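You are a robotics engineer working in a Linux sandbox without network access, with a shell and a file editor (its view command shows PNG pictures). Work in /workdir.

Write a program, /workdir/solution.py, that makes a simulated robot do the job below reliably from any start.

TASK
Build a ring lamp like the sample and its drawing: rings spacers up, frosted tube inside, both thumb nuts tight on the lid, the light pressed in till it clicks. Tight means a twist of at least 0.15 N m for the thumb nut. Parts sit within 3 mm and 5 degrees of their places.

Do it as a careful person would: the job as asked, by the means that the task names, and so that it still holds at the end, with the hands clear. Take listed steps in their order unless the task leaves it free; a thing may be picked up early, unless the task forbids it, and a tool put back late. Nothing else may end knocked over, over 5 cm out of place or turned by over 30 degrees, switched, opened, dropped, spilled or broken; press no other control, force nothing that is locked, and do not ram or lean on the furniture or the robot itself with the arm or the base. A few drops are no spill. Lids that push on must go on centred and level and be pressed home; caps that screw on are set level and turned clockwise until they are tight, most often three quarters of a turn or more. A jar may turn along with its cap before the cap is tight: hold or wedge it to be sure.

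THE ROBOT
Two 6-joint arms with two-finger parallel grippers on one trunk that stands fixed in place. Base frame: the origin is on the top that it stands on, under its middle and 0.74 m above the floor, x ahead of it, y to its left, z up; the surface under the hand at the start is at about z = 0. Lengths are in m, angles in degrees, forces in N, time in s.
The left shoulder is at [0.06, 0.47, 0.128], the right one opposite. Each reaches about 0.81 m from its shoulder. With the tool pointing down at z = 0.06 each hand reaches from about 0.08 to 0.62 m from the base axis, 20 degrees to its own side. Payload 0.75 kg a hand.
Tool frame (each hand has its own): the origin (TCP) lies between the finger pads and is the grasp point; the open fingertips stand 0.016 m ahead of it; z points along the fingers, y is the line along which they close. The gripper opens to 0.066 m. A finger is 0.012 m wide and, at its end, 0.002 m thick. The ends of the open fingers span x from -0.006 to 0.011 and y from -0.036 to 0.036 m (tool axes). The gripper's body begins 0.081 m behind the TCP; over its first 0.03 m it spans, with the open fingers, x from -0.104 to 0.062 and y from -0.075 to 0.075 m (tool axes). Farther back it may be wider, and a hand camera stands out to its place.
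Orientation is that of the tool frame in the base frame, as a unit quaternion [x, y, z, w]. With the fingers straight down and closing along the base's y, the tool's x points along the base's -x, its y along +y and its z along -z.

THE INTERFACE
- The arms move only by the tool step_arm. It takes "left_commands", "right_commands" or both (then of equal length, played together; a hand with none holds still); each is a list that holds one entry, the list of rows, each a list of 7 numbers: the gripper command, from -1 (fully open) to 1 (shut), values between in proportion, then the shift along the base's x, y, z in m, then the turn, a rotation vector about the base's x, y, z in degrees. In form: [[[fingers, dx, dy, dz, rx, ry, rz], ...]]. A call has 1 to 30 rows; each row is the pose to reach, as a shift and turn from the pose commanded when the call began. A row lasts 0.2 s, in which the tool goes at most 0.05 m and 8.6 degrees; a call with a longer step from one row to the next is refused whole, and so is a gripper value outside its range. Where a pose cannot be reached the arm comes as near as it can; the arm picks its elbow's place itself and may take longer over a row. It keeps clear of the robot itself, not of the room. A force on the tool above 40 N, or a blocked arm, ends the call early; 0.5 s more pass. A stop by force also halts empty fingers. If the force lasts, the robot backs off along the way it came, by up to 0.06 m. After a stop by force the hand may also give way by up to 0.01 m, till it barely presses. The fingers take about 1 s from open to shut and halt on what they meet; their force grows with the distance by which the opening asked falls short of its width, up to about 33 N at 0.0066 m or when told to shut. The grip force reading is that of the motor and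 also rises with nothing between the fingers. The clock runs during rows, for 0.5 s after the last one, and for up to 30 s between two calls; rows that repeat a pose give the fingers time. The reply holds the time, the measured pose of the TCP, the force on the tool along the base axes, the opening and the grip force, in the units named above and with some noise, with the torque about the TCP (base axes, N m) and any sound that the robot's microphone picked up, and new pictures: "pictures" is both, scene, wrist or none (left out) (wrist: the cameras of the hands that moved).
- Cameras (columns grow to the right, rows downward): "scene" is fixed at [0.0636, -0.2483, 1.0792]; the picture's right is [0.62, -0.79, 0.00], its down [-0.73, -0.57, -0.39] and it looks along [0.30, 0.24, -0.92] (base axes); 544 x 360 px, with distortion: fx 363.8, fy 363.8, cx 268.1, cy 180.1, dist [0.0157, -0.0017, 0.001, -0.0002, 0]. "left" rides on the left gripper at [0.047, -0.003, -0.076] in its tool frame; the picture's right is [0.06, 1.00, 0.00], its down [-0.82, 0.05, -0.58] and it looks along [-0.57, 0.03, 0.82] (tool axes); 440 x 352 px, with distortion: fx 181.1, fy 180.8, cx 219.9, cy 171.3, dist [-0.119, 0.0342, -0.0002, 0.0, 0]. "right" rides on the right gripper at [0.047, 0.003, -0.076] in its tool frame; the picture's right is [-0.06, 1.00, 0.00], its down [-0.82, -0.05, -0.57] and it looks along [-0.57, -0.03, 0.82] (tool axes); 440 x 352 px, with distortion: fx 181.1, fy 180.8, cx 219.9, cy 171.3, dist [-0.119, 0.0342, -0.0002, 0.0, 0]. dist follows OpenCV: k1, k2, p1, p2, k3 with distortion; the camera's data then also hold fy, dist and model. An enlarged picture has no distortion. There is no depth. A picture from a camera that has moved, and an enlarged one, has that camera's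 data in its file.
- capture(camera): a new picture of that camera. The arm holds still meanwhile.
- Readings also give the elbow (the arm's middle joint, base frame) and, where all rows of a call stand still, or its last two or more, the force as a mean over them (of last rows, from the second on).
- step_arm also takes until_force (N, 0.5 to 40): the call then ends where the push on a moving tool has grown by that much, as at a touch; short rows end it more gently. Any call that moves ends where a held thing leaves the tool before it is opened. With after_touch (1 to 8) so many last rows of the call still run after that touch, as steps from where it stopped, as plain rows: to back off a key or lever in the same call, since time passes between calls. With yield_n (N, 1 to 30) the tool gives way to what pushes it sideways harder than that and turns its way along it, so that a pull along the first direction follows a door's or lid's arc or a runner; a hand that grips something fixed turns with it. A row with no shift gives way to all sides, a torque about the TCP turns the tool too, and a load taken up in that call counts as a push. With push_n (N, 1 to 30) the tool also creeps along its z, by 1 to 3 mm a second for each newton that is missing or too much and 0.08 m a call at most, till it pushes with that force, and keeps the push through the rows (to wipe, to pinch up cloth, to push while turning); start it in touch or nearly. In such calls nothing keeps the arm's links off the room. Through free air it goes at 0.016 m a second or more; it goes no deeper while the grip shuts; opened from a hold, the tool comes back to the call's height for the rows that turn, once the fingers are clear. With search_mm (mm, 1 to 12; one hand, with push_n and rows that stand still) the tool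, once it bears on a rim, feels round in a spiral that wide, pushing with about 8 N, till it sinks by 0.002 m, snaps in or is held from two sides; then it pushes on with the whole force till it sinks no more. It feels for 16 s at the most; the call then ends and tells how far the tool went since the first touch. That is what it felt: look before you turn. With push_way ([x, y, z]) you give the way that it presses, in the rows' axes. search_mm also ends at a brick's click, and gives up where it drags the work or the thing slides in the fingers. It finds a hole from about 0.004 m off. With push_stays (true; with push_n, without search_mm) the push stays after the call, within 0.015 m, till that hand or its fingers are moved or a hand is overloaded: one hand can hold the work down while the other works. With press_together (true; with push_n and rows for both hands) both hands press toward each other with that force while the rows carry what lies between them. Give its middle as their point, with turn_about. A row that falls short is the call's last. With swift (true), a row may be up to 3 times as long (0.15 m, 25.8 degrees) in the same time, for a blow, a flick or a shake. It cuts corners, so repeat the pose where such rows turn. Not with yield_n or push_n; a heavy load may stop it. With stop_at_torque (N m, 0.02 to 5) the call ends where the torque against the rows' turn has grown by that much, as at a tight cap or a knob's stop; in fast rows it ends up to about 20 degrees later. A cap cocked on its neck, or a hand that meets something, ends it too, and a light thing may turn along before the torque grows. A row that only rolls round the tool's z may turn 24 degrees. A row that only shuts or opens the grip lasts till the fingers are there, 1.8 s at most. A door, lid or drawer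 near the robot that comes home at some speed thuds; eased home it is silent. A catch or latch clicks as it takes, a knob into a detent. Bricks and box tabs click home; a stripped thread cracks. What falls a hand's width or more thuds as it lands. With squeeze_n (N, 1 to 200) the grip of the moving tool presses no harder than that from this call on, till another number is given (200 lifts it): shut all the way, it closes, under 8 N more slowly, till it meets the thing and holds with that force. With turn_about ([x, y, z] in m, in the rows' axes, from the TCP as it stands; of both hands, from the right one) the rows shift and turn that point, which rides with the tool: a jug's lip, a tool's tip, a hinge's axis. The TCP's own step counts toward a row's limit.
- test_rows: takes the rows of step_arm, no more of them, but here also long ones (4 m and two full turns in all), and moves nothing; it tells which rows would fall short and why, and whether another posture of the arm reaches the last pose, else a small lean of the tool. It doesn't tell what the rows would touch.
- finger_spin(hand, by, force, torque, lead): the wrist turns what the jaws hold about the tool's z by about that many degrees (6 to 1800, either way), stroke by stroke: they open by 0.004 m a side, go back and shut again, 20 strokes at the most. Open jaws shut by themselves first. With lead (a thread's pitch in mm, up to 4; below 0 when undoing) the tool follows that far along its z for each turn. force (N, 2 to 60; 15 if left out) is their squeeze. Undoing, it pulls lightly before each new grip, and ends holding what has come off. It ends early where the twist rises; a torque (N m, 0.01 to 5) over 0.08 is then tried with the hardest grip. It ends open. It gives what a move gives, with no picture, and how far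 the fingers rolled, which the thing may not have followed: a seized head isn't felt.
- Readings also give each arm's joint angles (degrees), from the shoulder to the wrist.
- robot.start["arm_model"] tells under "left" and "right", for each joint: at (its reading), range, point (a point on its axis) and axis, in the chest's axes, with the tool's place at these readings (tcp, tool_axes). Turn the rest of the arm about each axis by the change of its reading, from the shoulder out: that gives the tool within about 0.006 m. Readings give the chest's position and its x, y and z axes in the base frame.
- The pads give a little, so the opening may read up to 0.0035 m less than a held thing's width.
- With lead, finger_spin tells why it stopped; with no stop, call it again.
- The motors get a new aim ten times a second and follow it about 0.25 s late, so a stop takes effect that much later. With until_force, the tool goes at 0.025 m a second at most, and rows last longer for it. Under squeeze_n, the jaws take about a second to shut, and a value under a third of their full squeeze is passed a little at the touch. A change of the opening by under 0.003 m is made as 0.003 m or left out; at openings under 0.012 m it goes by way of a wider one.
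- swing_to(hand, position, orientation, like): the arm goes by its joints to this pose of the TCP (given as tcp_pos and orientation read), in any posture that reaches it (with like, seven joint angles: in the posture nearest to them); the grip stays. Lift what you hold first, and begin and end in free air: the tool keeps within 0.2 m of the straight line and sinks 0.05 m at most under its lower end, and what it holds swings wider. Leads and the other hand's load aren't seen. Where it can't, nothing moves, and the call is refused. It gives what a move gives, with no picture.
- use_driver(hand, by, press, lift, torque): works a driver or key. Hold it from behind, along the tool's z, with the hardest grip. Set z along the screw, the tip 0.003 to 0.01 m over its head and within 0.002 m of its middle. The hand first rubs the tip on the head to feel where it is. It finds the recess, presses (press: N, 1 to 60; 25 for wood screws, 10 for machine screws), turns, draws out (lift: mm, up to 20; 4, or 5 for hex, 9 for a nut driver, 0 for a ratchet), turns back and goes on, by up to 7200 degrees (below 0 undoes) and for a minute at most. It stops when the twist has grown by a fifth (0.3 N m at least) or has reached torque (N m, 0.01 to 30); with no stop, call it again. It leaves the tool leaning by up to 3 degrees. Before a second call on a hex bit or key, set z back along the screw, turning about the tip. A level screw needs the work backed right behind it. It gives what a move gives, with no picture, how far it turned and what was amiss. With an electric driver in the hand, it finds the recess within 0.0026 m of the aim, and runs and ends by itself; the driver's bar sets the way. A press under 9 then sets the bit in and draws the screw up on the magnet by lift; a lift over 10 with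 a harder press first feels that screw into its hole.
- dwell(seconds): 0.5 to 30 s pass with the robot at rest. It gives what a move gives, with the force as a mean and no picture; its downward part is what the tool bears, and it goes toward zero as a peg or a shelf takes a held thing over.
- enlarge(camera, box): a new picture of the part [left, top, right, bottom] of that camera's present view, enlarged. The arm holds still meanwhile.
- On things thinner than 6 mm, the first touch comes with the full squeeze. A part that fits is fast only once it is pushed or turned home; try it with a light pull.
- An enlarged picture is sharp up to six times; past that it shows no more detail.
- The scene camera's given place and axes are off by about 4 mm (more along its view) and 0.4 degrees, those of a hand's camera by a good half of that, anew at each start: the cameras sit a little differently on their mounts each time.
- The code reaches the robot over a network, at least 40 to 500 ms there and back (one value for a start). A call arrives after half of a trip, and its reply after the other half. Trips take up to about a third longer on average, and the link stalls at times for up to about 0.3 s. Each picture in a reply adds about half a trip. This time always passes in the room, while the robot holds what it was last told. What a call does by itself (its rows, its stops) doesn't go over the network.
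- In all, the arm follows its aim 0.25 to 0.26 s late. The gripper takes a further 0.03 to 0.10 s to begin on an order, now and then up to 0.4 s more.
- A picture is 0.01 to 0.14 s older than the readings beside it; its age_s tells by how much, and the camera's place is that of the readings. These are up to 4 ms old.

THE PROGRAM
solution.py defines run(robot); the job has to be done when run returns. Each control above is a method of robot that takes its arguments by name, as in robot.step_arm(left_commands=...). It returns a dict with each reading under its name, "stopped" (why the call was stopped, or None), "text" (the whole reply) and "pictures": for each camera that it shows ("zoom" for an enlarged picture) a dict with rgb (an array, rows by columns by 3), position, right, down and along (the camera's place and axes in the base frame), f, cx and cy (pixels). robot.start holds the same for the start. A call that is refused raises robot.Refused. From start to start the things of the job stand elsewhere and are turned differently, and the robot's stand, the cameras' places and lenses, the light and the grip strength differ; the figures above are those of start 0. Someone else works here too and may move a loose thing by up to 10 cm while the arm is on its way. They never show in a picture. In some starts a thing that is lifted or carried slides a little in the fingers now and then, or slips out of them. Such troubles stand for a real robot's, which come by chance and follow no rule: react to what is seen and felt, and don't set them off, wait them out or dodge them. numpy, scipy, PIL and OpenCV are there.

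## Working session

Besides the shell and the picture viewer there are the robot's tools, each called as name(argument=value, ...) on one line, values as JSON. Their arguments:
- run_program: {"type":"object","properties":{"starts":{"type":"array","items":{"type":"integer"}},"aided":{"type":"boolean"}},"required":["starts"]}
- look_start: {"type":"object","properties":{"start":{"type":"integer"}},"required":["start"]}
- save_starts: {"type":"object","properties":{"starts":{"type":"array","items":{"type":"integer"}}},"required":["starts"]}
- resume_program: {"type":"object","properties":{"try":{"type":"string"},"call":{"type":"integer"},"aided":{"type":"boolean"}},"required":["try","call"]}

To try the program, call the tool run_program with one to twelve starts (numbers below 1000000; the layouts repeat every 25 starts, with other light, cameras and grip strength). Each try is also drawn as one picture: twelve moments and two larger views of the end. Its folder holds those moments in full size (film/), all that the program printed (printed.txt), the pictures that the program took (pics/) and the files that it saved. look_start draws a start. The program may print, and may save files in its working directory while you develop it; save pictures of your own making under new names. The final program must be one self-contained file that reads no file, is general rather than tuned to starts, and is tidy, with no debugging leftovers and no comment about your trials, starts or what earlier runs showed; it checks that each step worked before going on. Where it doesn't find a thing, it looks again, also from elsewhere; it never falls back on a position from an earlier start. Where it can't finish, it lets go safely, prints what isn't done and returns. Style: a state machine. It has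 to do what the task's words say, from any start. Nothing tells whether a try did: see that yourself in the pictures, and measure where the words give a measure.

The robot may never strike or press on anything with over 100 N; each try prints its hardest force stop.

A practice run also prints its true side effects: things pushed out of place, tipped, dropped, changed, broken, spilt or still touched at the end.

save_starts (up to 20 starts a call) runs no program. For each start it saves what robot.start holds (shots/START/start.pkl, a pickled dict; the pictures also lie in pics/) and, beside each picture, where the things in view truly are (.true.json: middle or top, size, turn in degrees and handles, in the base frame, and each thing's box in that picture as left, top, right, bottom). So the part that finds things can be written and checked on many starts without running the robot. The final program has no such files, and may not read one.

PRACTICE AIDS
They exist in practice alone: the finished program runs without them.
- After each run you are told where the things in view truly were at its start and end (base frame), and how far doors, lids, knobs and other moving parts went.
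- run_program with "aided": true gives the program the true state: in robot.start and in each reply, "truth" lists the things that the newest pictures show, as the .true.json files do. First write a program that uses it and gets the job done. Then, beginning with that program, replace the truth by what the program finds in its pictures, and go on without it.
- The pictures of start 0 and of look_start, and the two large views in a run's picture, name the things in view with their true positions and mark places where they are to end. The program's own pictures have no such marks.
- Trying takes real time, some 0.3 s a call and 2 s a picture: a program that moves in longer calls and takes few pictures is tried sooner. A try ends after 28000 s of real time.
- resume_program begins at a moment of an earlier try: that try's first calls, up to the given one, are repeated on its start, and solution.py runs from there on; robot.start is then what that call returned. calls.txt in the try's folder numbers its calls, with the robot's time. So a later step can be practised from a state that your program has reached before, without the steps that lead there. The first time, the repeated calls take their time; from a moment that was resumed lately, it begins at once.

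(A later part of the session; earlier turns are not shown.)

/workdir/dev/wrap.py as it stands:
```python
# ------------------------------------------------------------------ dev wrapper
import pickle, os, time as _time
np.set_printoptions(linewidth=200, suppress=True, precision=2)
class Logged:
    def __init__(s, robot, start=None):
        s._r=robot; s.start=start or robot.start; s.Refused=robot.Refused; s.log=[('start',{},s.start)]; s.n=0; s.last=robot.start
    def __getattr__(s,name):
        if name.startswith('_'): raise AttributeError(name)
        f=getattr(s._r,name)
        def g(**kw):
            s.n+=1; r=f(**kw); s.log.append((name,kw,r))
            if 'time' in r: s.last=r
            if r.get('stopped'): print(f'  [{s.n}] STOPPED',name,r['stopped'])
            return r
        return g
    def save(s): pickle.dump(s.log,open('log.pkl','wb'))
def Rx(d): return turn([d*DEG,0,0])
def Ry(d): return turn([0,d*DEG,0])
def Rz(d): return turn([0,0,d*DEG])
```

```bash
cd /workdir && ls && ls src dev runs && wc -l src/* && cat mk.sh && cat src/p1_base.py
```

```text
__pycache__
dev
mk.sh
notes.txt
out
pics
runs
shots
solution.py
src
start0
dev:
a2.py
a3.py
a4.py
a5.py
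a6.py
a7.py
a8.py
ba.py
col.py
common.py
design.py
e1.py
e10.py
e2.py
e3.py
e4.py
e5.py
e6.py
e7.py
e8.py
e9.py
fit1.py
fit2.py
fit3.py
fm.py
fric.py
layouts.py
lib.py
m1.py
m2.py
m3.py
m4.py
mont.py
moved.py
r.py
survey.py
t1.py
t2.py
tb.py
tc.py
tc2.py
tp.py
u1.py
u10.py
u2.py
u3.py
u4.py
u5.py
u6.py
u7.py
u8.py
u9.py
vis0.py
wrap.py
x1.py
x2.py

runs:
002_start1
004_start2
005_start16
005_start2
005_start8
006_start8
007_start8
008_start8
009_start2
009_start8
010_start8
011_start16
011_start2
011_start8
012_start2
012_start8
013_start8
014_start8
015_start8
016_start1
016_start16
016_start2
016_start8
017_start8
018_start8
019_start8
020_start8
021_start2
021_start5
021_start8
022_start2
022_start5
022_start8

src:
p1_base.py
p2_vision.py
p3_arm.py
p4_plan.py
p5_job.py
  203 src/p1_base.py
  458 src/p2_vision.py
  146 src/p3_arm.py
  252 src/p4_plan.py
  384 src/p5_job.py
 1443 total
#!/bin/bash
# usage: mk.sh exp.py...  -> solution.py with dev wrapper
cd /workdir; cat src/p*.py dev/wrap.py "$@" > solution.py; python -m py_compile solution.py
"""Builds the ring lamp: eight rings, the tube, the lid, two thumb nuts and the light.

The hands lie degrees away from where their motors read them, so the program
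first learns each arm's errors from the rings on the mat. After that every
part is found, picked up, measured in the hand and set in place by sight.
Lengths are in metres; angles are in radians unless a name says otherwise.
"""
import itertools
from dataclasses import dataclass

import cv2
import numpy as np
from scipy import ndimage
from scipy.spatial import ConvexHull, cKDTree
from scipy.spatial.transform import Rotation

# The parts.
RING_RADIUS = {"small": 0.04685, "medium": 0.05382, "large": 0.0608, "widest": 0.0678}
PLATE_RADIUS = {**RING_RADIUS, "lid": 0.04685}
RING_ORDER = ["small", "medium", "large", "widest", "widest", "large", "medium", "small"]
RING_BORE, LID_BORE = 0.02585, 0.01375
PLATE_THICKNESS, RING_PITCH = 0.009, 0.014
HOLE_RADIUS, ROD_RADIUS, ROD_OFFSET = 0.0033, 0.003, 0.036
BASE_RADIUS, BASE_TOP, ROD_TOP = 0.05585, 0.026, 0.156
TUBE_RADIUS, TUBE_BORE, TUBE_LENGTH = 0.0239, 0.0215, 0.110
NUT_RADIUS, NUT_HEIGHT = 0.0118, 0.016
LIGHT_RADIUS, LIGHT_SPOT, LIGHT_HEAD, LIGHT_HEIGHT = 0.018, 0.007, 0.020, 0.036
RADIUS = {**PLATE_RADIUS, "base": BASE_RADIUS, "tube": TUBE_RADIUS, "nut": NUT_RADIUS, "light": LIGHT_RADIUS}
HEIGHT = {**dict.fromkeys(PLATE_RADIUS, PLATE_THICKNESS),
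          "base": BASE_TOP, "tube": TUBE_LENGTH, "nut": NUT_HEIGHT, "light": LIGHT_HEIGHT}

# The robot.
HANDS = ("left", "right")
JOINTS = [0, 1, 3, 4, 5, 6]
FULL_OPENING, FINGERTIP, WRIST = 0.066, 0.016, 0.2
UP = np.array([0.0, 0.0, 1.0])
DOWN = np.diag([-1.0, 1.0, -1.0])
DEG = np.pi / 180


# ------------------------------------------------------------------ geometry

def turn(vector):
    return cv2.Rodrigues(np.asarray(vector, float))[0]


def turn_vector(matrix):
    return Rotation.from_matrix(matrix).as_rotvec()


def cross(a, b):
    return a[..., [1, 2, 0]] * b[..., [2, 0, 1]] - a[..., [2, 0, 1]] * b[..., [1, 2, 0]]


def unit(vectors):
    return vectors / (np.linalg.norm(vectors, axis=-1, keepdims=True) + 1e-12)


def heading(angle):
    return np.array([np.cos(angle), np.sin(angle), 0.0])


class Pose:
    """A place and a set of axes."""

    def __init__(self, p=(0, 0, 0), R=None):
        self.p = np.array(p, float)
        self.R = np.eye(3) if R is None else R

    def __matmul__(self, other):
        return Pose(self.p + self.R @ other.p, self.R @ other.R)

    def inverse(self):
        return Pose(-self.R.T @ self.p, self.R.T)

    def place(self, points):
        return np.asarray(points) @ self.R.T + self.p

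    def shifted(self, shift):
        return Pose(self.p + shift, self.R)

    def nudged(self, twist):
        return Pose(self.p + twist[:3], turn(twist[3:6]) @ self.R)

    def twist_to(self, other):
        return np.r_[other.p - self.p, turn_vector(other.R @ self.R.T)]

    @property
    def yaw(self):
        return np.arctan2(self.R[1, 0], self.R[0, 0])

    @property
    def tilt(self):
        return np.arccos(np.clip(abs(self.R[2, 2]), 0, 1))


def level(x, y, z, yaw=0.0):
    return Pose((x, y, z), turn(yaw * UP))


def apart(a, b):
    """The level distance between two points."""
    return np.hypot(a[0] - b[0], a[1] - b[1])


# ---------------------------------------------------------------- kinematics

class Chain:
    """One arm's kinematics: as its motors read it, and as it really stands."""

    OFFSET, GAIN, FLEX = slice(0, 6), slice(6, 12), slice(12, 18)
    FOOT, MOUNT, BLOOM = slice(18, 24), slice(24, 30), 30
    SPREAD = np.r_[np.array([2, 1, 1, 4, 2, 4]) * DEG, np.full(6, 0.002),
                   np.array([0.01, 0.03, 0.12, 0.3, 0.3, 0.3]) * DEG,
                   0.005, 0.005, 0.002, 0.5 * DEG, 0.5 * DEG, 0.01 * DEG,
                   np.full(3, 0.0025), np.full(3, 0.3 * DEG), 0.5]
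    MARGINS = np.array([(3, -3), (3, -3), (20, -3), (3, -3), (3, -3), (3, -3)]) * DEG
    LINK_MASS = np.array([0.8, 0.32, 0.41, 0.115, 0.6])

    def __init__(self, start, hand):
        model, chest = start["arm_model"][hand], np.array(start["chest position"])
        self.home = np.array(model["at"])[JOINTS] * DEG
        self.limits = np.array(model["range"])[JOINTS] * DEG
        self.points = np.array(model["point"])[JOINTS] + chest
        self.axes = unit(np.array(model["axis"])[JOINTS])
        self.tool = Pose(model["tcp"] + chest,
                         Rotation.from_matrix(np.transpose(model["tool_axes"])).as_matrix())
        picture = start["pictures"][hand]
        axes = Rotation.from_matrix(np.transpose([picture["right"], picture["down"], picture["along"]]))
        self.mount = read_pose(start, hand).inverse() @ Pose(picture["position"], axes.as_matrix())
        self.shoulder = self.points[1]
        self.errors = np.zeros(len(self.SPREAD))

    def frames(self, q):
        """The tool's pose, and a point on each joint's axis with its direction."""
        R, t = np.eye(3), np.zeros(3)
        points, axes = np.empty((6, 3)), np.empty((6, 3))
        for i in range(6):
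            points[i], axes[i] = R @ self.points[i] + t, R @ self.axes[i]
            R = R @ turn(self.axes[i] * (q[i] - self.home[i]))
            t = points[i] - R @ self.points[i]
        return Pose(t, R) @ self.tool, points, axes

    def nominal(self, q):
        return self.frames(q)[0]

    def jacobian(self, q):
        tool, points, axes = self.frames(q)
        return np.vstack([cross(axes, tool.p - points).T, axes.T])

    def load(self, q):
        """The torque of the arm's own weight on each joint."""
        tool, at, axes = self.frames(q)
        centres = np.array([0.3 * at[1] + 0.7 * at[2], 0.65 * at[2] + 0.35 * at[4],
                            0.18 * at[2] + 0.82 * at[4], tool.place((0, 0, -0.154)),
                            tool.place((-0.022, 0, -0.105))])
        levers = cross(centres[None] - at[:, None], -9.81 * UP)
        carried = np.triu(np.ones((6, 6)))[:, 1:] * self.LINK_MASS
        return np.einsum("jk,jkd,jd->j", carried, levers, axes)

    def actual(self, q, errors=None, load=None):
        e = self.errors if errors is None else errors
        load = self.load(q) if load is None else load
        tool = self.nominal(q + e[self.OFFSET] + e[self.GAIN] * (q - self.home) + e[self.FLEX] * load)
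        return Pose(self.shoulder).nudged(e[self.FOOT]) @ tool.shifted(-self.shoulder)

    def lens(self, errors=None):
        """The hand camera's real pose on the tool."""
        return self.mount.nudged((self.errors if errors is None else errors)[self.MOUNT])

    def solve(self, target, seed, forward=None, bounded=True):
        """Joint angles that bring the tool to the target or near it, and how far off it stays."""
        forward = forward or self.actual
        weight = np.array([1, 1, 1, 0.2, 0.2, 0.2])
        low, high = (self.limits + bounded * self.MARGINS).T
        q = np.array(seed, float)
        for _ in range(25):
            miss = forward(q).twist_to(target) * weight
            if np.linalg.norm(miss) < 1e-5:
                break
            J = self.jacobian(q) * weight[:, None]
            step = np.linalg.solve(J.T @ J + 1e-6 * np.eye(6), J.T @ miss)
            q = np.clip(q + step * min(1, 0.5 / np.abs(step).max()), low, high)
        return q, np.linalg.norm(miss)

    def first_guess(self, target):
        """Rough elbow-up joint angles for a pose of the tool."""
        wrist = target.place((0, 0, -WRIST)) - self.shoulder
        q = np.array([self.axes[0][2] * np.arctan2(wrist[1], wrist[0]), 0, 1.4, 0, 1.6, 0])
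        tool, _, axes = self.frames(q)
        q[5] = np.arctan2(axes[5] @ cross(tool.R[:, 1], target.R[:, 1]), tool.R[:, 1] @ target.R[:, 1])
        return q

    def joints_for(self, target):
        """The elbow-up joint angles for a target, or None where it is out of reach."""
        if not 0.2 < np.linalg.norm(target.place((0, 0, -WRIST)) - self.shoulder) < 0.61:
            return None
        q, miss = self.solve(target, self.first_guess(target))
        return q if miss < 1e-4 else None


def read_pose(reply, hand):
    return Pose(reply[f"{hand}_tcp_pos"], Rotation.from_quat(reply[f"{hand}_orientation"]).as_matrix())
```

```bash
cd /workdir && cat src/p2_vision.py
```

```text
# ------------------------------------------------------------------ pictures

MAT_COLOUR = np.array([0.835, 1.0, 0.78])


def loft(*sections):
    """The corners of a convex body, from sections given as (z, x span, y span)."""
    return np.array([(x, y, z) for z, xs, ys in sections for x in xs for y in ys])


FINGER_PARTS = [loft((0.0175, (-0.007, 0.007), (-0.001, 0.003)), (-0.06, (-0.022, 0.0235), (0.001, 0.026))),
                loft((-0.045, (-0.02, 0.026), (0.018, 0.045)), (-0.07, (-0.02, 0.026), (0.001, 0.045)))]


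def white_balance(rgb):
    """Gains for the three colours that give the mat its usual hue."""
    pixels = cv2.blur(rgb, (3, 3)).reshape(-1, 3).astype(float)
    mat = pixels[(pixels[:, 1] > pixels[:, 0] + 5) & (pixels[:, 1] > np.maximum(pixels[:, 2], 45))]
    if len(mat) < 2000:
        return np.ones(3)
    return MAT_COLOUR / np.median(mat / mat[:, 1:2], axis=0)


def ramp(values, low, high):
    return np.clip((values - low) / (high - low), 0, 1)


class View:
    """A picture with its lens, the pose it was taken from and what its colours suggest."""

    def __init__(self, picture, pose, gains):
        self.pose = pose
        self.focal = np.array([picture["f"], picture.get("fy", picture["f"])])
        self.centre = np.array([picture["cx"], picture["cy"]]) - 0.5
        self.distortion = np.array(picture.get("dist", np.zeros(5)), float)
        self.rgb = (picture["rgb"] * gains).astype(np.float32)
        self.size = np.array(self.rgb.shape[1::-1])
        self.clear = np.ones(self.rgb.shape[:2], np.float32)
        self.bloom = 0.0
        self.layers = {}

    def layer(self, name):
        if name not in self.layers:
            r, g, b = cv2.split(cv2.GaussianBlur(self.rgb, (0, 0), 0.6))
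            warm, blue = np.log((r + 4) / (g + 4)), np.log((b + 4) / (g + 4))
            green = ramp(-warm, 0.04, 0.11) * ramp(-blue, 0.04, 0.11) * ramp(blue, -0.6, -0.45)
            glow = r - 0.4 * g - 0.4 * b
            self.layers[name] = {
                "glow": lambda: glow,
                "blue": lambda: b,
                "dark": lambda: -g,
                "rim": lambda: ramp(b / np.maximum(cv2.morphologyEx(b, cv2.MORPH_OPEN, np.ones((7, 7))), 8), 1.05, 1.2)
                * ramp(blue, -0.33, -0.23) * (1 - green),
                "wood": lambda: ramp(warm - blue, 0.3, 0.45) * ramp(warm, -0.04, 0.03) * ramp(r, 45, 65) * ramp(
                    glow / np.maximum(cv2.dilate(glow, np.ones((5, 5))), 1), 0.35, 0.6),
                "mat": lambda: green,
                "brass": lambda: ramp(warm, -0.06, 0.0) * ramp(r, 50, 70) * np.maximum(
                    ramp(-blue, 0.4, 0.6), ramp(r, 215, 240)),
                "grey": lambda: (1 - green) * ramp(blue, -0.3, -0.2),
                "spot": lambda: ramp(r / np.maximum(cv2.morphologyEx(r, cv2.MORPH_OPEN, self.probe()), 8), 1.2, 1.45),
            }[name]().astype(np.float32)
        return self.layers[name]

    def probe(self):
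        """A patch somewhat wider than the pale spot on the light."""
        width = int(np.clip(0.02 * self.focal[0] / max(self.pose.p[2] - LIGHT_HEIGHT, 0.05), 5, 60)) | 1
        return np.ones((width, width), np.uint8)

    def project(self, points, pose=None):
        pose = pose or self.pose
        local = (np.asarray(points) - pose.p) @ pose.R
        flat = local[..., :2] / np.maximum(local[..., 2:], 0.2 * np.linalg.norm(local, axis=-1, keepdims=True))
        r2 = (flat ** 2).sum(-1, keepdims=True)
        k1, k2, p1, p2, k3 = self.distortion
        skew = 2 * flat.prod(-1, keepdims=True) * (p1, p2) + (r2 + 2 * flat ** 2) * (p2, p1)
        return (flat * (1 + r2 * (k1 + r2 * (k2 + r2 * k3))) + skew) * self.focal + self.centre

    def rays(self, pixels):
        matrix = np.array([[self.focal[0], 0, self.centre[0]], [0, self.focal[1], self.centre[1]], [0, 0, 1]])
        flat = cv2.undistortPoints(np.asarray(pixels, float).reshape(-1, 1, 2), matrix, self.distortion)[:, 0]
        return np.c_[flat, np.ones(len(flat))]

    def sample(self, image, pixels):
        return ndimage.map_coordinates(image, np.moveaxis(pixels[..., ::-1], -1, 0), order=1)

    def hide(self, points):
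        """Leave out the part of the picture that a convex thing covers."""
        hull = cv2.convexHull(np.clip(self.project(points), -9999, 9999).astype(np.int32))
        cv2.fillConvexPoly(self.clear, hull, 0.0)

    def hide_fingers(self, tool, opening):
        for part, side in itertools.product(FINGER_PARTS, (-1, 1)):
            self.hide(tool.place((part + (0, opening / 2, 0)) * (1, side, 1)))

    def trace(self, outline, pose, layer, reach):
        """Find the edges near an outline at which the layer falls off outward."""
        points, outward, along = pose.place(outline[0]), outline[1] @ pose.R.T, outline[2] @ pose.R.T
        pixels = self.project(points)
        normals = unit((self.project(points + 1e-4 * along) - pixels)[:, ::-1] * (1, -1))
        normals *= np.sign(((self.project(points + 1e-4 * outward) - pixels) * normals).sum(1))[:, None]
        steps = np.arange(-np.ceil(reach) - 1.5, np.ceil(reach) + 1.6, 0.5)
        lines = pixels[:, None] + normals[:, None] * steps[:, None]
        profile = self.sample(self.layer(layer), lines)
        drop, steps = profile[:, :-4] - profile[:, 4:], steps[2:-2]
        best = 1 + np.argmax((drop * np.exp(-0.3 * (steps / reach) ** 2))[:, 1:-1], axis=1)
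        before, peak, after = (drop[np.arange(len(best)), best + k] for k in (-1, 0, 1))
        offsets = steps[best] + 0.25 * np.clip((after - before) / np.maximum(2 * peak - before - after, 1e-6), -2, 2)
        seen = self.sample(self.clear, lines).min(axis=1) > 0.9
        found = seen & (peak > 9) & (peak >= np.maximum(before, after))
        return Edges(outline[0][found], (pixels + normals * offsets[:, None])[found], normals[found], seen.sum())


@dataclass
class Edges:
    """Points of an outline, and the picture's edges that were found for them."""
    points: np.ndarray
    pixels: np.ndarray
    normals: np.ndarray
    seen: int

    def misses(self, view, pose, camera=None):
        return ((view.project(pose.place(self.points), camera) - self.pixels) * self.normals).sum(1)


# ------------------------------------------------------------------ outlines

def circle(radius, count, centre=(0, 0, 0), hole=False):
    """An outline: points, the way out of the material at each, and the edge's direction."""
    angles = np.arange(count) * 2 * np.pi / count
    out = np.c_[np.cos(angles), np.sin(angles), np.zeros(count)]
    return np.array([centre + radius * out, -out if hole else out, cross(UP, out)])


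def joined(*outlines):
    return np.concatenate(outlines, axis=1)


def bore_of(kind):
    return LID_BORE if kind == "lid" else RING_BORE


def plate_outline(kind, holes=False):
    """The upper face of a ring or the lid. Its rod holes lie on the x axis."""
    parts = [circle(PLATE_RADIUS[kind], 72), circle(bore_of(kind), 48, hole=True)]
    if holes:
        parts += [circle(HOLE_RADIUS, 16, (side * ROD_OFFSET, 0, 0), hole=True) for side in (-1, 1)]
    return joined(*parts)


def rod_outline(camera, floor=0.0, inner=-1.0, outer=BASE_RADIUS):
    """The rods' sides, as far as a camera sees them against the plate at the height floor above the base."""
    heights = np.arange(floor + 0.003, ROD_TOP - BASE_TOP - 0.001, 0.0015)
    parts = []
    for rod, side in itertools.product((-1, 1), repeat=2):
        axis = heights[:, None] * UP + (rod * ROD_OFFSET, 0, 0)
        across = side * unit(cross(UP, axis - camera))
        points = axis + 1.1 * ROD_RADIUS * across
        behind = camera + (points - camera) * (camera[2] - floor) / np.maximum(camera[2] - points[:, 2:], 1e-3)
        radius = np.hypot(behind[:, 0], behind[:, 1])
        backed = (radius > inner + 0.004) & (radius < outer - 0.004)
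        parts.append(np.array([points, -across, 0 * points + UP])[:, backed])
    return joined(*parts)


def base_outline(camera):
    return joined(circle(BASE_RADIUS, 72), rod_outline(camera))


def drum_outline(camera, radius, height):
    """What a camera sees of the border of a cylinder whose top lies at the origin."""
    rim = circle(radius, 48)
    far = ((camera - rim[0]) * rim[1]).sum(1) < 0
    foot = rim[:, ~far] - np.array([height * UP, 0 * UP, 0 * UP])[:, None]
    if far.all():
        return rim
    depths = np.linspace(0.1, 0.9, int(height / 0.003))[:, None] * height * UP
    spread = np.arccos(radius / np.hypot(*camera[:2]))
    outs = [heading(np.arctan2(camera[1], camera[0]) + side * spread) for side in (-1, 1)]
    return joined(rim[:, far], foot, *[[radius * out - depths, 0 * depths + out, 0 * depths + UP] for out in outs])


def tube_outline(camera):
    return joined(drum_outline(camera, TUBE_RADIUS, TUBE_LENGTH), circle(TUBE_BORE, 48, hole=True))


def nut_outline(camera):
    return joined(drum_outline(camera, NUT_RADIUS, NUT_HEIGHT), circle(HOLE_RADIUS, 24, hole=True))


def light_outline(camera):
    head = drum_outline(camera + 0.001 * UP, LIGHT_RADIUS, LIGHT_HEAD - 0.001)
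    head[0] -= 0.001 * UP
    return joined(head, circle(LIGHT_SPOT, 32, hole=True))


def jacobian_of(function, count, step=1e-6):
    base = function(np.zeros(count))
    return base, np.transpose([(function(step * e) - base) / step for e in np.eye(count)])


@dataclass
class Fit:
    pose: Pose
    share: float
    count: int


def fit_pose(views, outline, pose, spread, layer="glow", reach=0.004):
    """Move a pose until its outline lies on the pictures' edges.

    spread tells how far it may go along and about the base axes; reach, how far
    from the outline the first edges are sought. The outline may be a function of
    the camera's place in the thing's own axes.
    """
    start, spread = pose, np.r_[spread, 0.3]
    for narrowing in (1, 0.6, 0.3, 0.15, 0.05, 0.05):
        traced = []
        for view in views:
            width = max(2.0, narrowing * reach * view.focal[0] / np.linalg.norm(view.pose.p - pose.p))
            shape = outline(pose.inverse().place(view.pose.p)) if callable(outline) else outline
            traced.append((view, view.trace(shape, pose, layer, width), width))
        scale = np.array([0.25 * width for _, edges, width in traced for _ in edges.points])
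        if len(scale) < 8:
            return Fit(pose, 0.0, 0)
        misses, J = jacobian_of(lambda x: np.concatenate(
            [e.misses(v, pose.nudged(x)) + v.bloom + x[6] for v, e, _ in traced]), 7)
        moved, step = np.r_[start.twist_to(pose), 0], np.zeros(7)
        for _ in range(5):
            weights = 1 / (1 + ((misses + J @ step) / scale) ** 2) ** 2 / scale ** 2
            step = -np.linalg.solve((J.T * weights) @ J + np.diag(spread ** -2),
                                    (J.T * weights) @ misses + moved / spread ** 2)
        pose = pose.nudged(step)
    good = int((np.abs(misses + J @ step) < 0.8).sum())
    return Fit(pose, good / max(1, sum(e.seen for _, e, _ in traced)), good)


FLAT = np.array([0.02, 0.02, 1e-6, 1e-6, 1e-6, 1e-6])
FLAT_TURNING = np.array([0.02, 0.02, 1e-6, 1e-6, 1e-6, 0.2])
FREE = np.array([0.02, 0.02, 0.02, 0.2, 0.2, 0.2])


def hole_yaw(views, pose):
    """The turn of a plate about its own axis that puts its rod holes on two dark spots."""
    angles = np.arange(180) * DEG
    ring = np.stack([ROD_OFFSET * np.c_[np.cos(angles + a), np.sin(angles + a), 0 * angles] for a in (0, np.pi)])
    spot, around = circle(0.55 * HOLE_RADIUS, 8)[0], circle(1.7 * HOLE_RADIUS, 12)[0]
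    total, weight = np.zeros((2, 180)), np.full((2, 180), 1e-6)
    for view in views:
        inner, outer = (view.project(pose.place(ring[:, :, None] + s)) for s in (spot, around))
        seen = view.sample(view.clear, outer).min(-1) > 0.9
        face = np.percentile(view.sample(view.layer("glow"), outer), 25, axis=-1)
        total += seen * (1 - np.percentile(view.sample(view.layer("glow"), inner), 80, axis=-1)
                         / np.maximum(face, 20)) * (face > 20)
        weight += seen
    score = ndimage.gaussian_filter1d((total / weight).sum(0), 1.5, mode="wrap")
    return angles[np.argmax(score)], score.max() / 2


def rod_yaw(views, pose):
    """The turn of the base that puts its rods on two dark lines."""
    def darkness(angle):
        turned, drops = pose @ level(0, 0, 0, angle), []
        for view in views:
            points, inward, _ = rod_outline(turned.inverse().place(view.pose.p))
            beside, on = (view.project(turned.place(points + k * ROD_RADIUS * inward)) for k in (-0.8, 1))
            drops.append((view.sample(view.layer("glow"), beside) - view.sample(view.layer("glow"), on))
                         * (view.sample(view.clear, on) > 0.9))
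        return np.concatenate(drops).sum()

    return max(np.arange(0, 180, 2) * DEG, key=darkness)


# ----------------------------------------------------------------- detection

CELL = 0.002
AREA = (0.04, 0.70, -0.66, 0.68)


def plate_zones(kind, top=PLATE_THICKNESS):
    inner, outer = bore_of(kind), PLATE_RADIUS[kind]
    return [("wood", False, top, 0, inner - 0.004), ("wood", True, top, inner + 0.002, inner + 0.008),
            ("wood", True, top, outer - 0.006, outer - 0.002), ("wood", False, top, outer + 0.002, outer + 0.006)]


# Each kind is a set of bands round its middle: (layer, expected there, height, inner radius, outer radius).
# The first band lies on the thing's top.
PATTERNS = {kind: plate_zones(kind) for kind in PLATE_RADIUS}
PATTERNS["base"] = [("wood", True, BASE_TOP, 0, 0.022), ("wood", True, BASE_TOP, 0.044, 0.053),
                    ("wood", False, BASE_TOP, 0.059, 0.065)]
PATTERNS["nut"] = [("brass", True, NUT_HEIGHT, 0.005, 0.0095), ("brass", False, NUT_HEIGHT, 0.016, 0.021),
                   ("mat", True, NUT_HEIGHT, 0.022, 0.03)]
PATTERNS["light"] = [("grey", True, LIGHT_HEIGHT, 0, 0.015), ("spot", True, LIGHT_HEIGHT, 0, 0.004),
                     ("spot", False, LIGHT_HEIGHT, 0.01, 0.014), ("mat", True, LIGHT_HEIGHT, 0.026, 0.036)]
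PATTERNS["tube"] = [("rim", True, TUBE_LENGTH, 0.0217, 0.0237), ("rim", False, TUBE_LENGTH, 0, 0.017),
                    ("grey", True, 0.09, 0, 0.018), ("grey", True, 0.03, 0, 0.018)]


def band(inner, outer):
    half = int(outer / CELL) + 1
    radius = np.hypot(*np.mgrid[-half:half + 1, -half:half + 1]) * CELL
    kernel = ((radius >= inner) & (radius <= outer)).astype(np.float32)
    return kernel / kernel.sum()


def top_view(views, layer, height, area):
    """A layer of the pictures laid on a level plane, and how well each cell was seen."""
    x, y = np.meshgrid(np.arange(area[0], area[1], CELL), np.arange(area[2], area[3], CELL), indexing="ij")
    cells = np.stack([x, y, np.full_like(x, height)], -1)
    total, weight = np.zeros(x.shape, np.float32), np.zeros(x.shape, np.float32)
    for view in views:
        pixels = view.project(cells).astype(np.float32)
        steep = unit(view.pose.p - cells)[..., 2]
        seen = cv2.remap(view.clear, pixels, None, cv2.INTER_LINEAR) * ramp(steep, 0.5, 1.0) ** 2
        total += seen * cv2.remap(view.layer(layer), pixels, None, cv2.INTER_LINEAR)
        weight += seen
    return total / np.maximum(weight, 1e-6), (weight > 0.003).astype(np.float32)


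def detect(views, kinds, area=AREA, least=0.6):
    """The things of these kinds in the pictures, best first, as (score, kind, pose of the top)."""
    maps, found = {}, []
    for kind in kinds:
        scores = []
        for layer, expected, height, inner, outer in PATTERNS[kind]:
            if (layer, height) not in maps:
                maps[layer, height] = top_view(views, layer, height, area)
            image, seen = maps[layer, height]
            cover = cv2.filter2D(seen, -1, band(inner, outer), borderType=cv2.BORDER_CONSTANT)
            mean = cv2.filter2D(image * seen, -1, band(inner, outer), borderType=cv2.BORDER_CONSTANT)
            mean /= np.maximum(cover, 1e-3)
            scores.append((mean if expected else 1 - mean) * (cover > 0.55))
        score = 0.7 * np.min(scores, axis=0) + 0.3 * np.mean(scores, axis=0)
        for i, j in np.argwhere((score > least) & (score == ndimage.maximum_filter(score, 9))):
            top = level(area[0] + i * CELL, area[2] + j * CELL, PATTERNS[kind][0][2])
            found.append((float(score[i, j]), kind, top))
    kept = []
    for candidate in sorted(found, key=lambda c: -c[0]):
        if all(apart(candidate[2].p, other[2].p) > 0.022 for other in kept):
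            kept.append(candidate)
    return kept


def around(point, radius):
    return point[0] - radius, point[0] + radius, point[1] - radius, point[1] + radius


# --------------------------------------------------------------- calibration

def levelled(view):
    """The camera's pose, tipped so that the rings' bores come out round and of the right size."""
    mask = (view.layer("wood") > 0.5).astype(np.uint8)
    contours, family = cv2.findContours(mask, cv2.RETR_CCOMP, cv2.CHAIN_APPROX_NONE)
    bores = [c[:, 0] for c, f in zip(contours, family[0] if contours else []) if f[3] >= 0 and len(c) > 40]
    bores = [view.rays(c[::len(c) // 20]) for c in bores if view.sample(view.clear, c).min() > 0.9]

    def score(pose):
        total = 0.0
        for rays in bores:
            rays = rays @ pose.R.T
            if unit(rays)[:, 2].max() > -0.4:
                continue
            points = rays[:, :2] / rays[:, 2:] * (PLATE_THICKNESS - pose.p[2])
            middle = np.linalg.lstsq(np.c_[2 * points, np.ones(len(points))], (points ** 2).sum(1), rcond=None)[0]
            misfit = np.mean((np.linalg.norm(points - middle[:2], axis=1) - RING_BORE - 0.0005) ** 2)
            total += 1 / (1 + misfit / 0.0012 ** 2)
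        return total

    best = view.pose
    for step, span in ((3 * DEG, 4), (DEG, 2), (0.3 * DEG, 2)):
        tips = itertools.product(np.arange(-span, span + 1) * step, repeat=2)
        best = max((best.nudged(np.array([0, 0, 0, a, b, 0])) for a, b in tips), key=score)
    return best


@dataclass
class Sighting:
    """A calibration picture: whose it is, the joint readings, and the edges of each landmark in it."""
    chain: Chain
    q: np.ndarray
    view: View
    edges: dict


def adjust(chains, sightings, landmarks, tolerance):
    """One step of fitting the arms' errors and the landmarks' places to all edges at once."""
    size = len(Chain.SPREAD)
    spread = np.r_[np.tile(Chain.SPREAD, len(chains)), np.full(2 * len(landmarks), 0.1)]
    H = np.diag(spread ** -2)
    g = np.r_[np.concatenate([c.errors for c in chains]), np.zeros(2 * len(landmarks))] / spread ** 2
    slack = np.diag(np.repeat([0.0002, 0.03 * DEG], 3) ** -2)
    for s in sightings:
        chain, load = s.chain, s.chain.load(s.q)
        camera = chain.actual(s.q) @ chain.lens()
        _, motion = jacobian_of(lambda e: camera.twist_to(
            chain.actual(s.q, chain.errors + e, load) @ chain.lens(chain.errors + e)), size)
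        first = size * chains.index(chain)
        local_H, local_g = np.zeros((len(g) + 6,) * 2), np.zeros(len(g) + 6)
        for index, edges in s.edges.items():
            misses, J = jacobian_of(lambda x: edges.misses(s.view, landmarks[index][1], camera.nudged(x)), 6)
            misses = misses + chain.errors[Chain.BLOOM]
            rows = np.zeros((len(misses), len(local_g)))
            rows[:, first:first + size], rows[:, first + Chain.BLOOM], rows[:, -6:] = J @ motion, 1, J
            column = size * len(chains) + 2 * index
            rows[:, column:column + 2] = -J[:, :2]
            weights = 1 / (1 + (misses / tolerance) ** 2) ** 2 / tolerance ** 2
            local_H += (rows.T * weights) @ rows
            local_g += (rows.T * weights) @ misses
        give = local_H[:-6, -6:] @ np.linalg.inv(local_H[-6:, -6:] + slack)
        H += local_H[:-6, :-6] - give @ local_H[-6:, :-6]
        g += local_g[:-6] - give @ local_g[-6:]
    step = -np.linalg.solve(H * np.outer(spread, spread), g * spread) * spread
    for k, chain in enumerate(chains):
        chain.errors = chain.errors + step[k * size:(k + 1) * size]
    for index, (_, pose) in enumerate(landmarks):
        pose.p[:2] += step[size * len(chains) + 2 * index:][:2]
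    for s in sightings:
        s.view.pose, s.view.bloom = s.chain.actual(s.q) @ s.chain.lens(), s.chain.errors[Chain.BLOOM]


def calibrate(chains, sightings):
    """Learn the arms' errors from pictures of the rings. Returns the share of edges that then fit."""
    bore = circle(RING_BORE, 48, hole=True)
    for rough in (True, False):
        landmarks = []
        for s in sightings:
            s.edges = {}
            if rough:
                s.view.pose = levelled(s.view)
            for _, kind, pose in detect([s.view], RING_RADIUS, around(s.view.pose.p, 0.4), 0.75):
                outline = bore if rough else plate_outline(kind)
                fit = fit_pose([s.view], outline, pose, FLAT)
                near = [i for i, (k, p) in enumerate(landmarks)
                        if apart(p.p, fit.pose.p) < (0.08 if k == kind else 0.045)]
                if fit.count > 20:
                    landmarks += [] if near else [(kind, fit.pose)]
                    s.edges[near[0] if near else len(landmarks) - 1] = s.view.trace(outline, fit.pose, "glow", 3)
        for tolerance in (40, 20, 10, 5, 3, 2, 1):
            adjust(chains, sightings, landmarks, tolerance)
    return refine(chains, sightings)


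def refine(chains, sightings):
    """Improve a rough calibration with all rings in all pictures."""
    landmarks = [(kind, pose) for _, kind, pose in detect([s.view for s in sightings], PLATE_RADIUS, least=0.75)]
    for reach, tolerance in ((4, 1.5), (3, 0.7), (2, 0.4), (2, 0.4)):
        for s in sightings:
            s.edges = {i: s.view.trace(plate_outline(kind), pose, "glow", reach)
                       for i, (kind, pose) in enumerate(landmarks) if unit(s.view.pose.p - pose.p)[2] > 0.55}
            s.edges = {i: e for i, e in s.edges.items() if len(e.points) > 30}
        adjust(chains, sightings, landmarks, tolerance)
    shares = []
    for chain in chains:
        misses = [e.misses(s.view, landmarks[i][1]) + s.view.bloom
                  for s in sightings if s.chain is chain for i, e in s.edges.items()]
        shares.append(np.mean(np.abs(np.concatenate(misses)) < 0.5) if len(misses) > 8 else 0.0)
    return min(shares)
```

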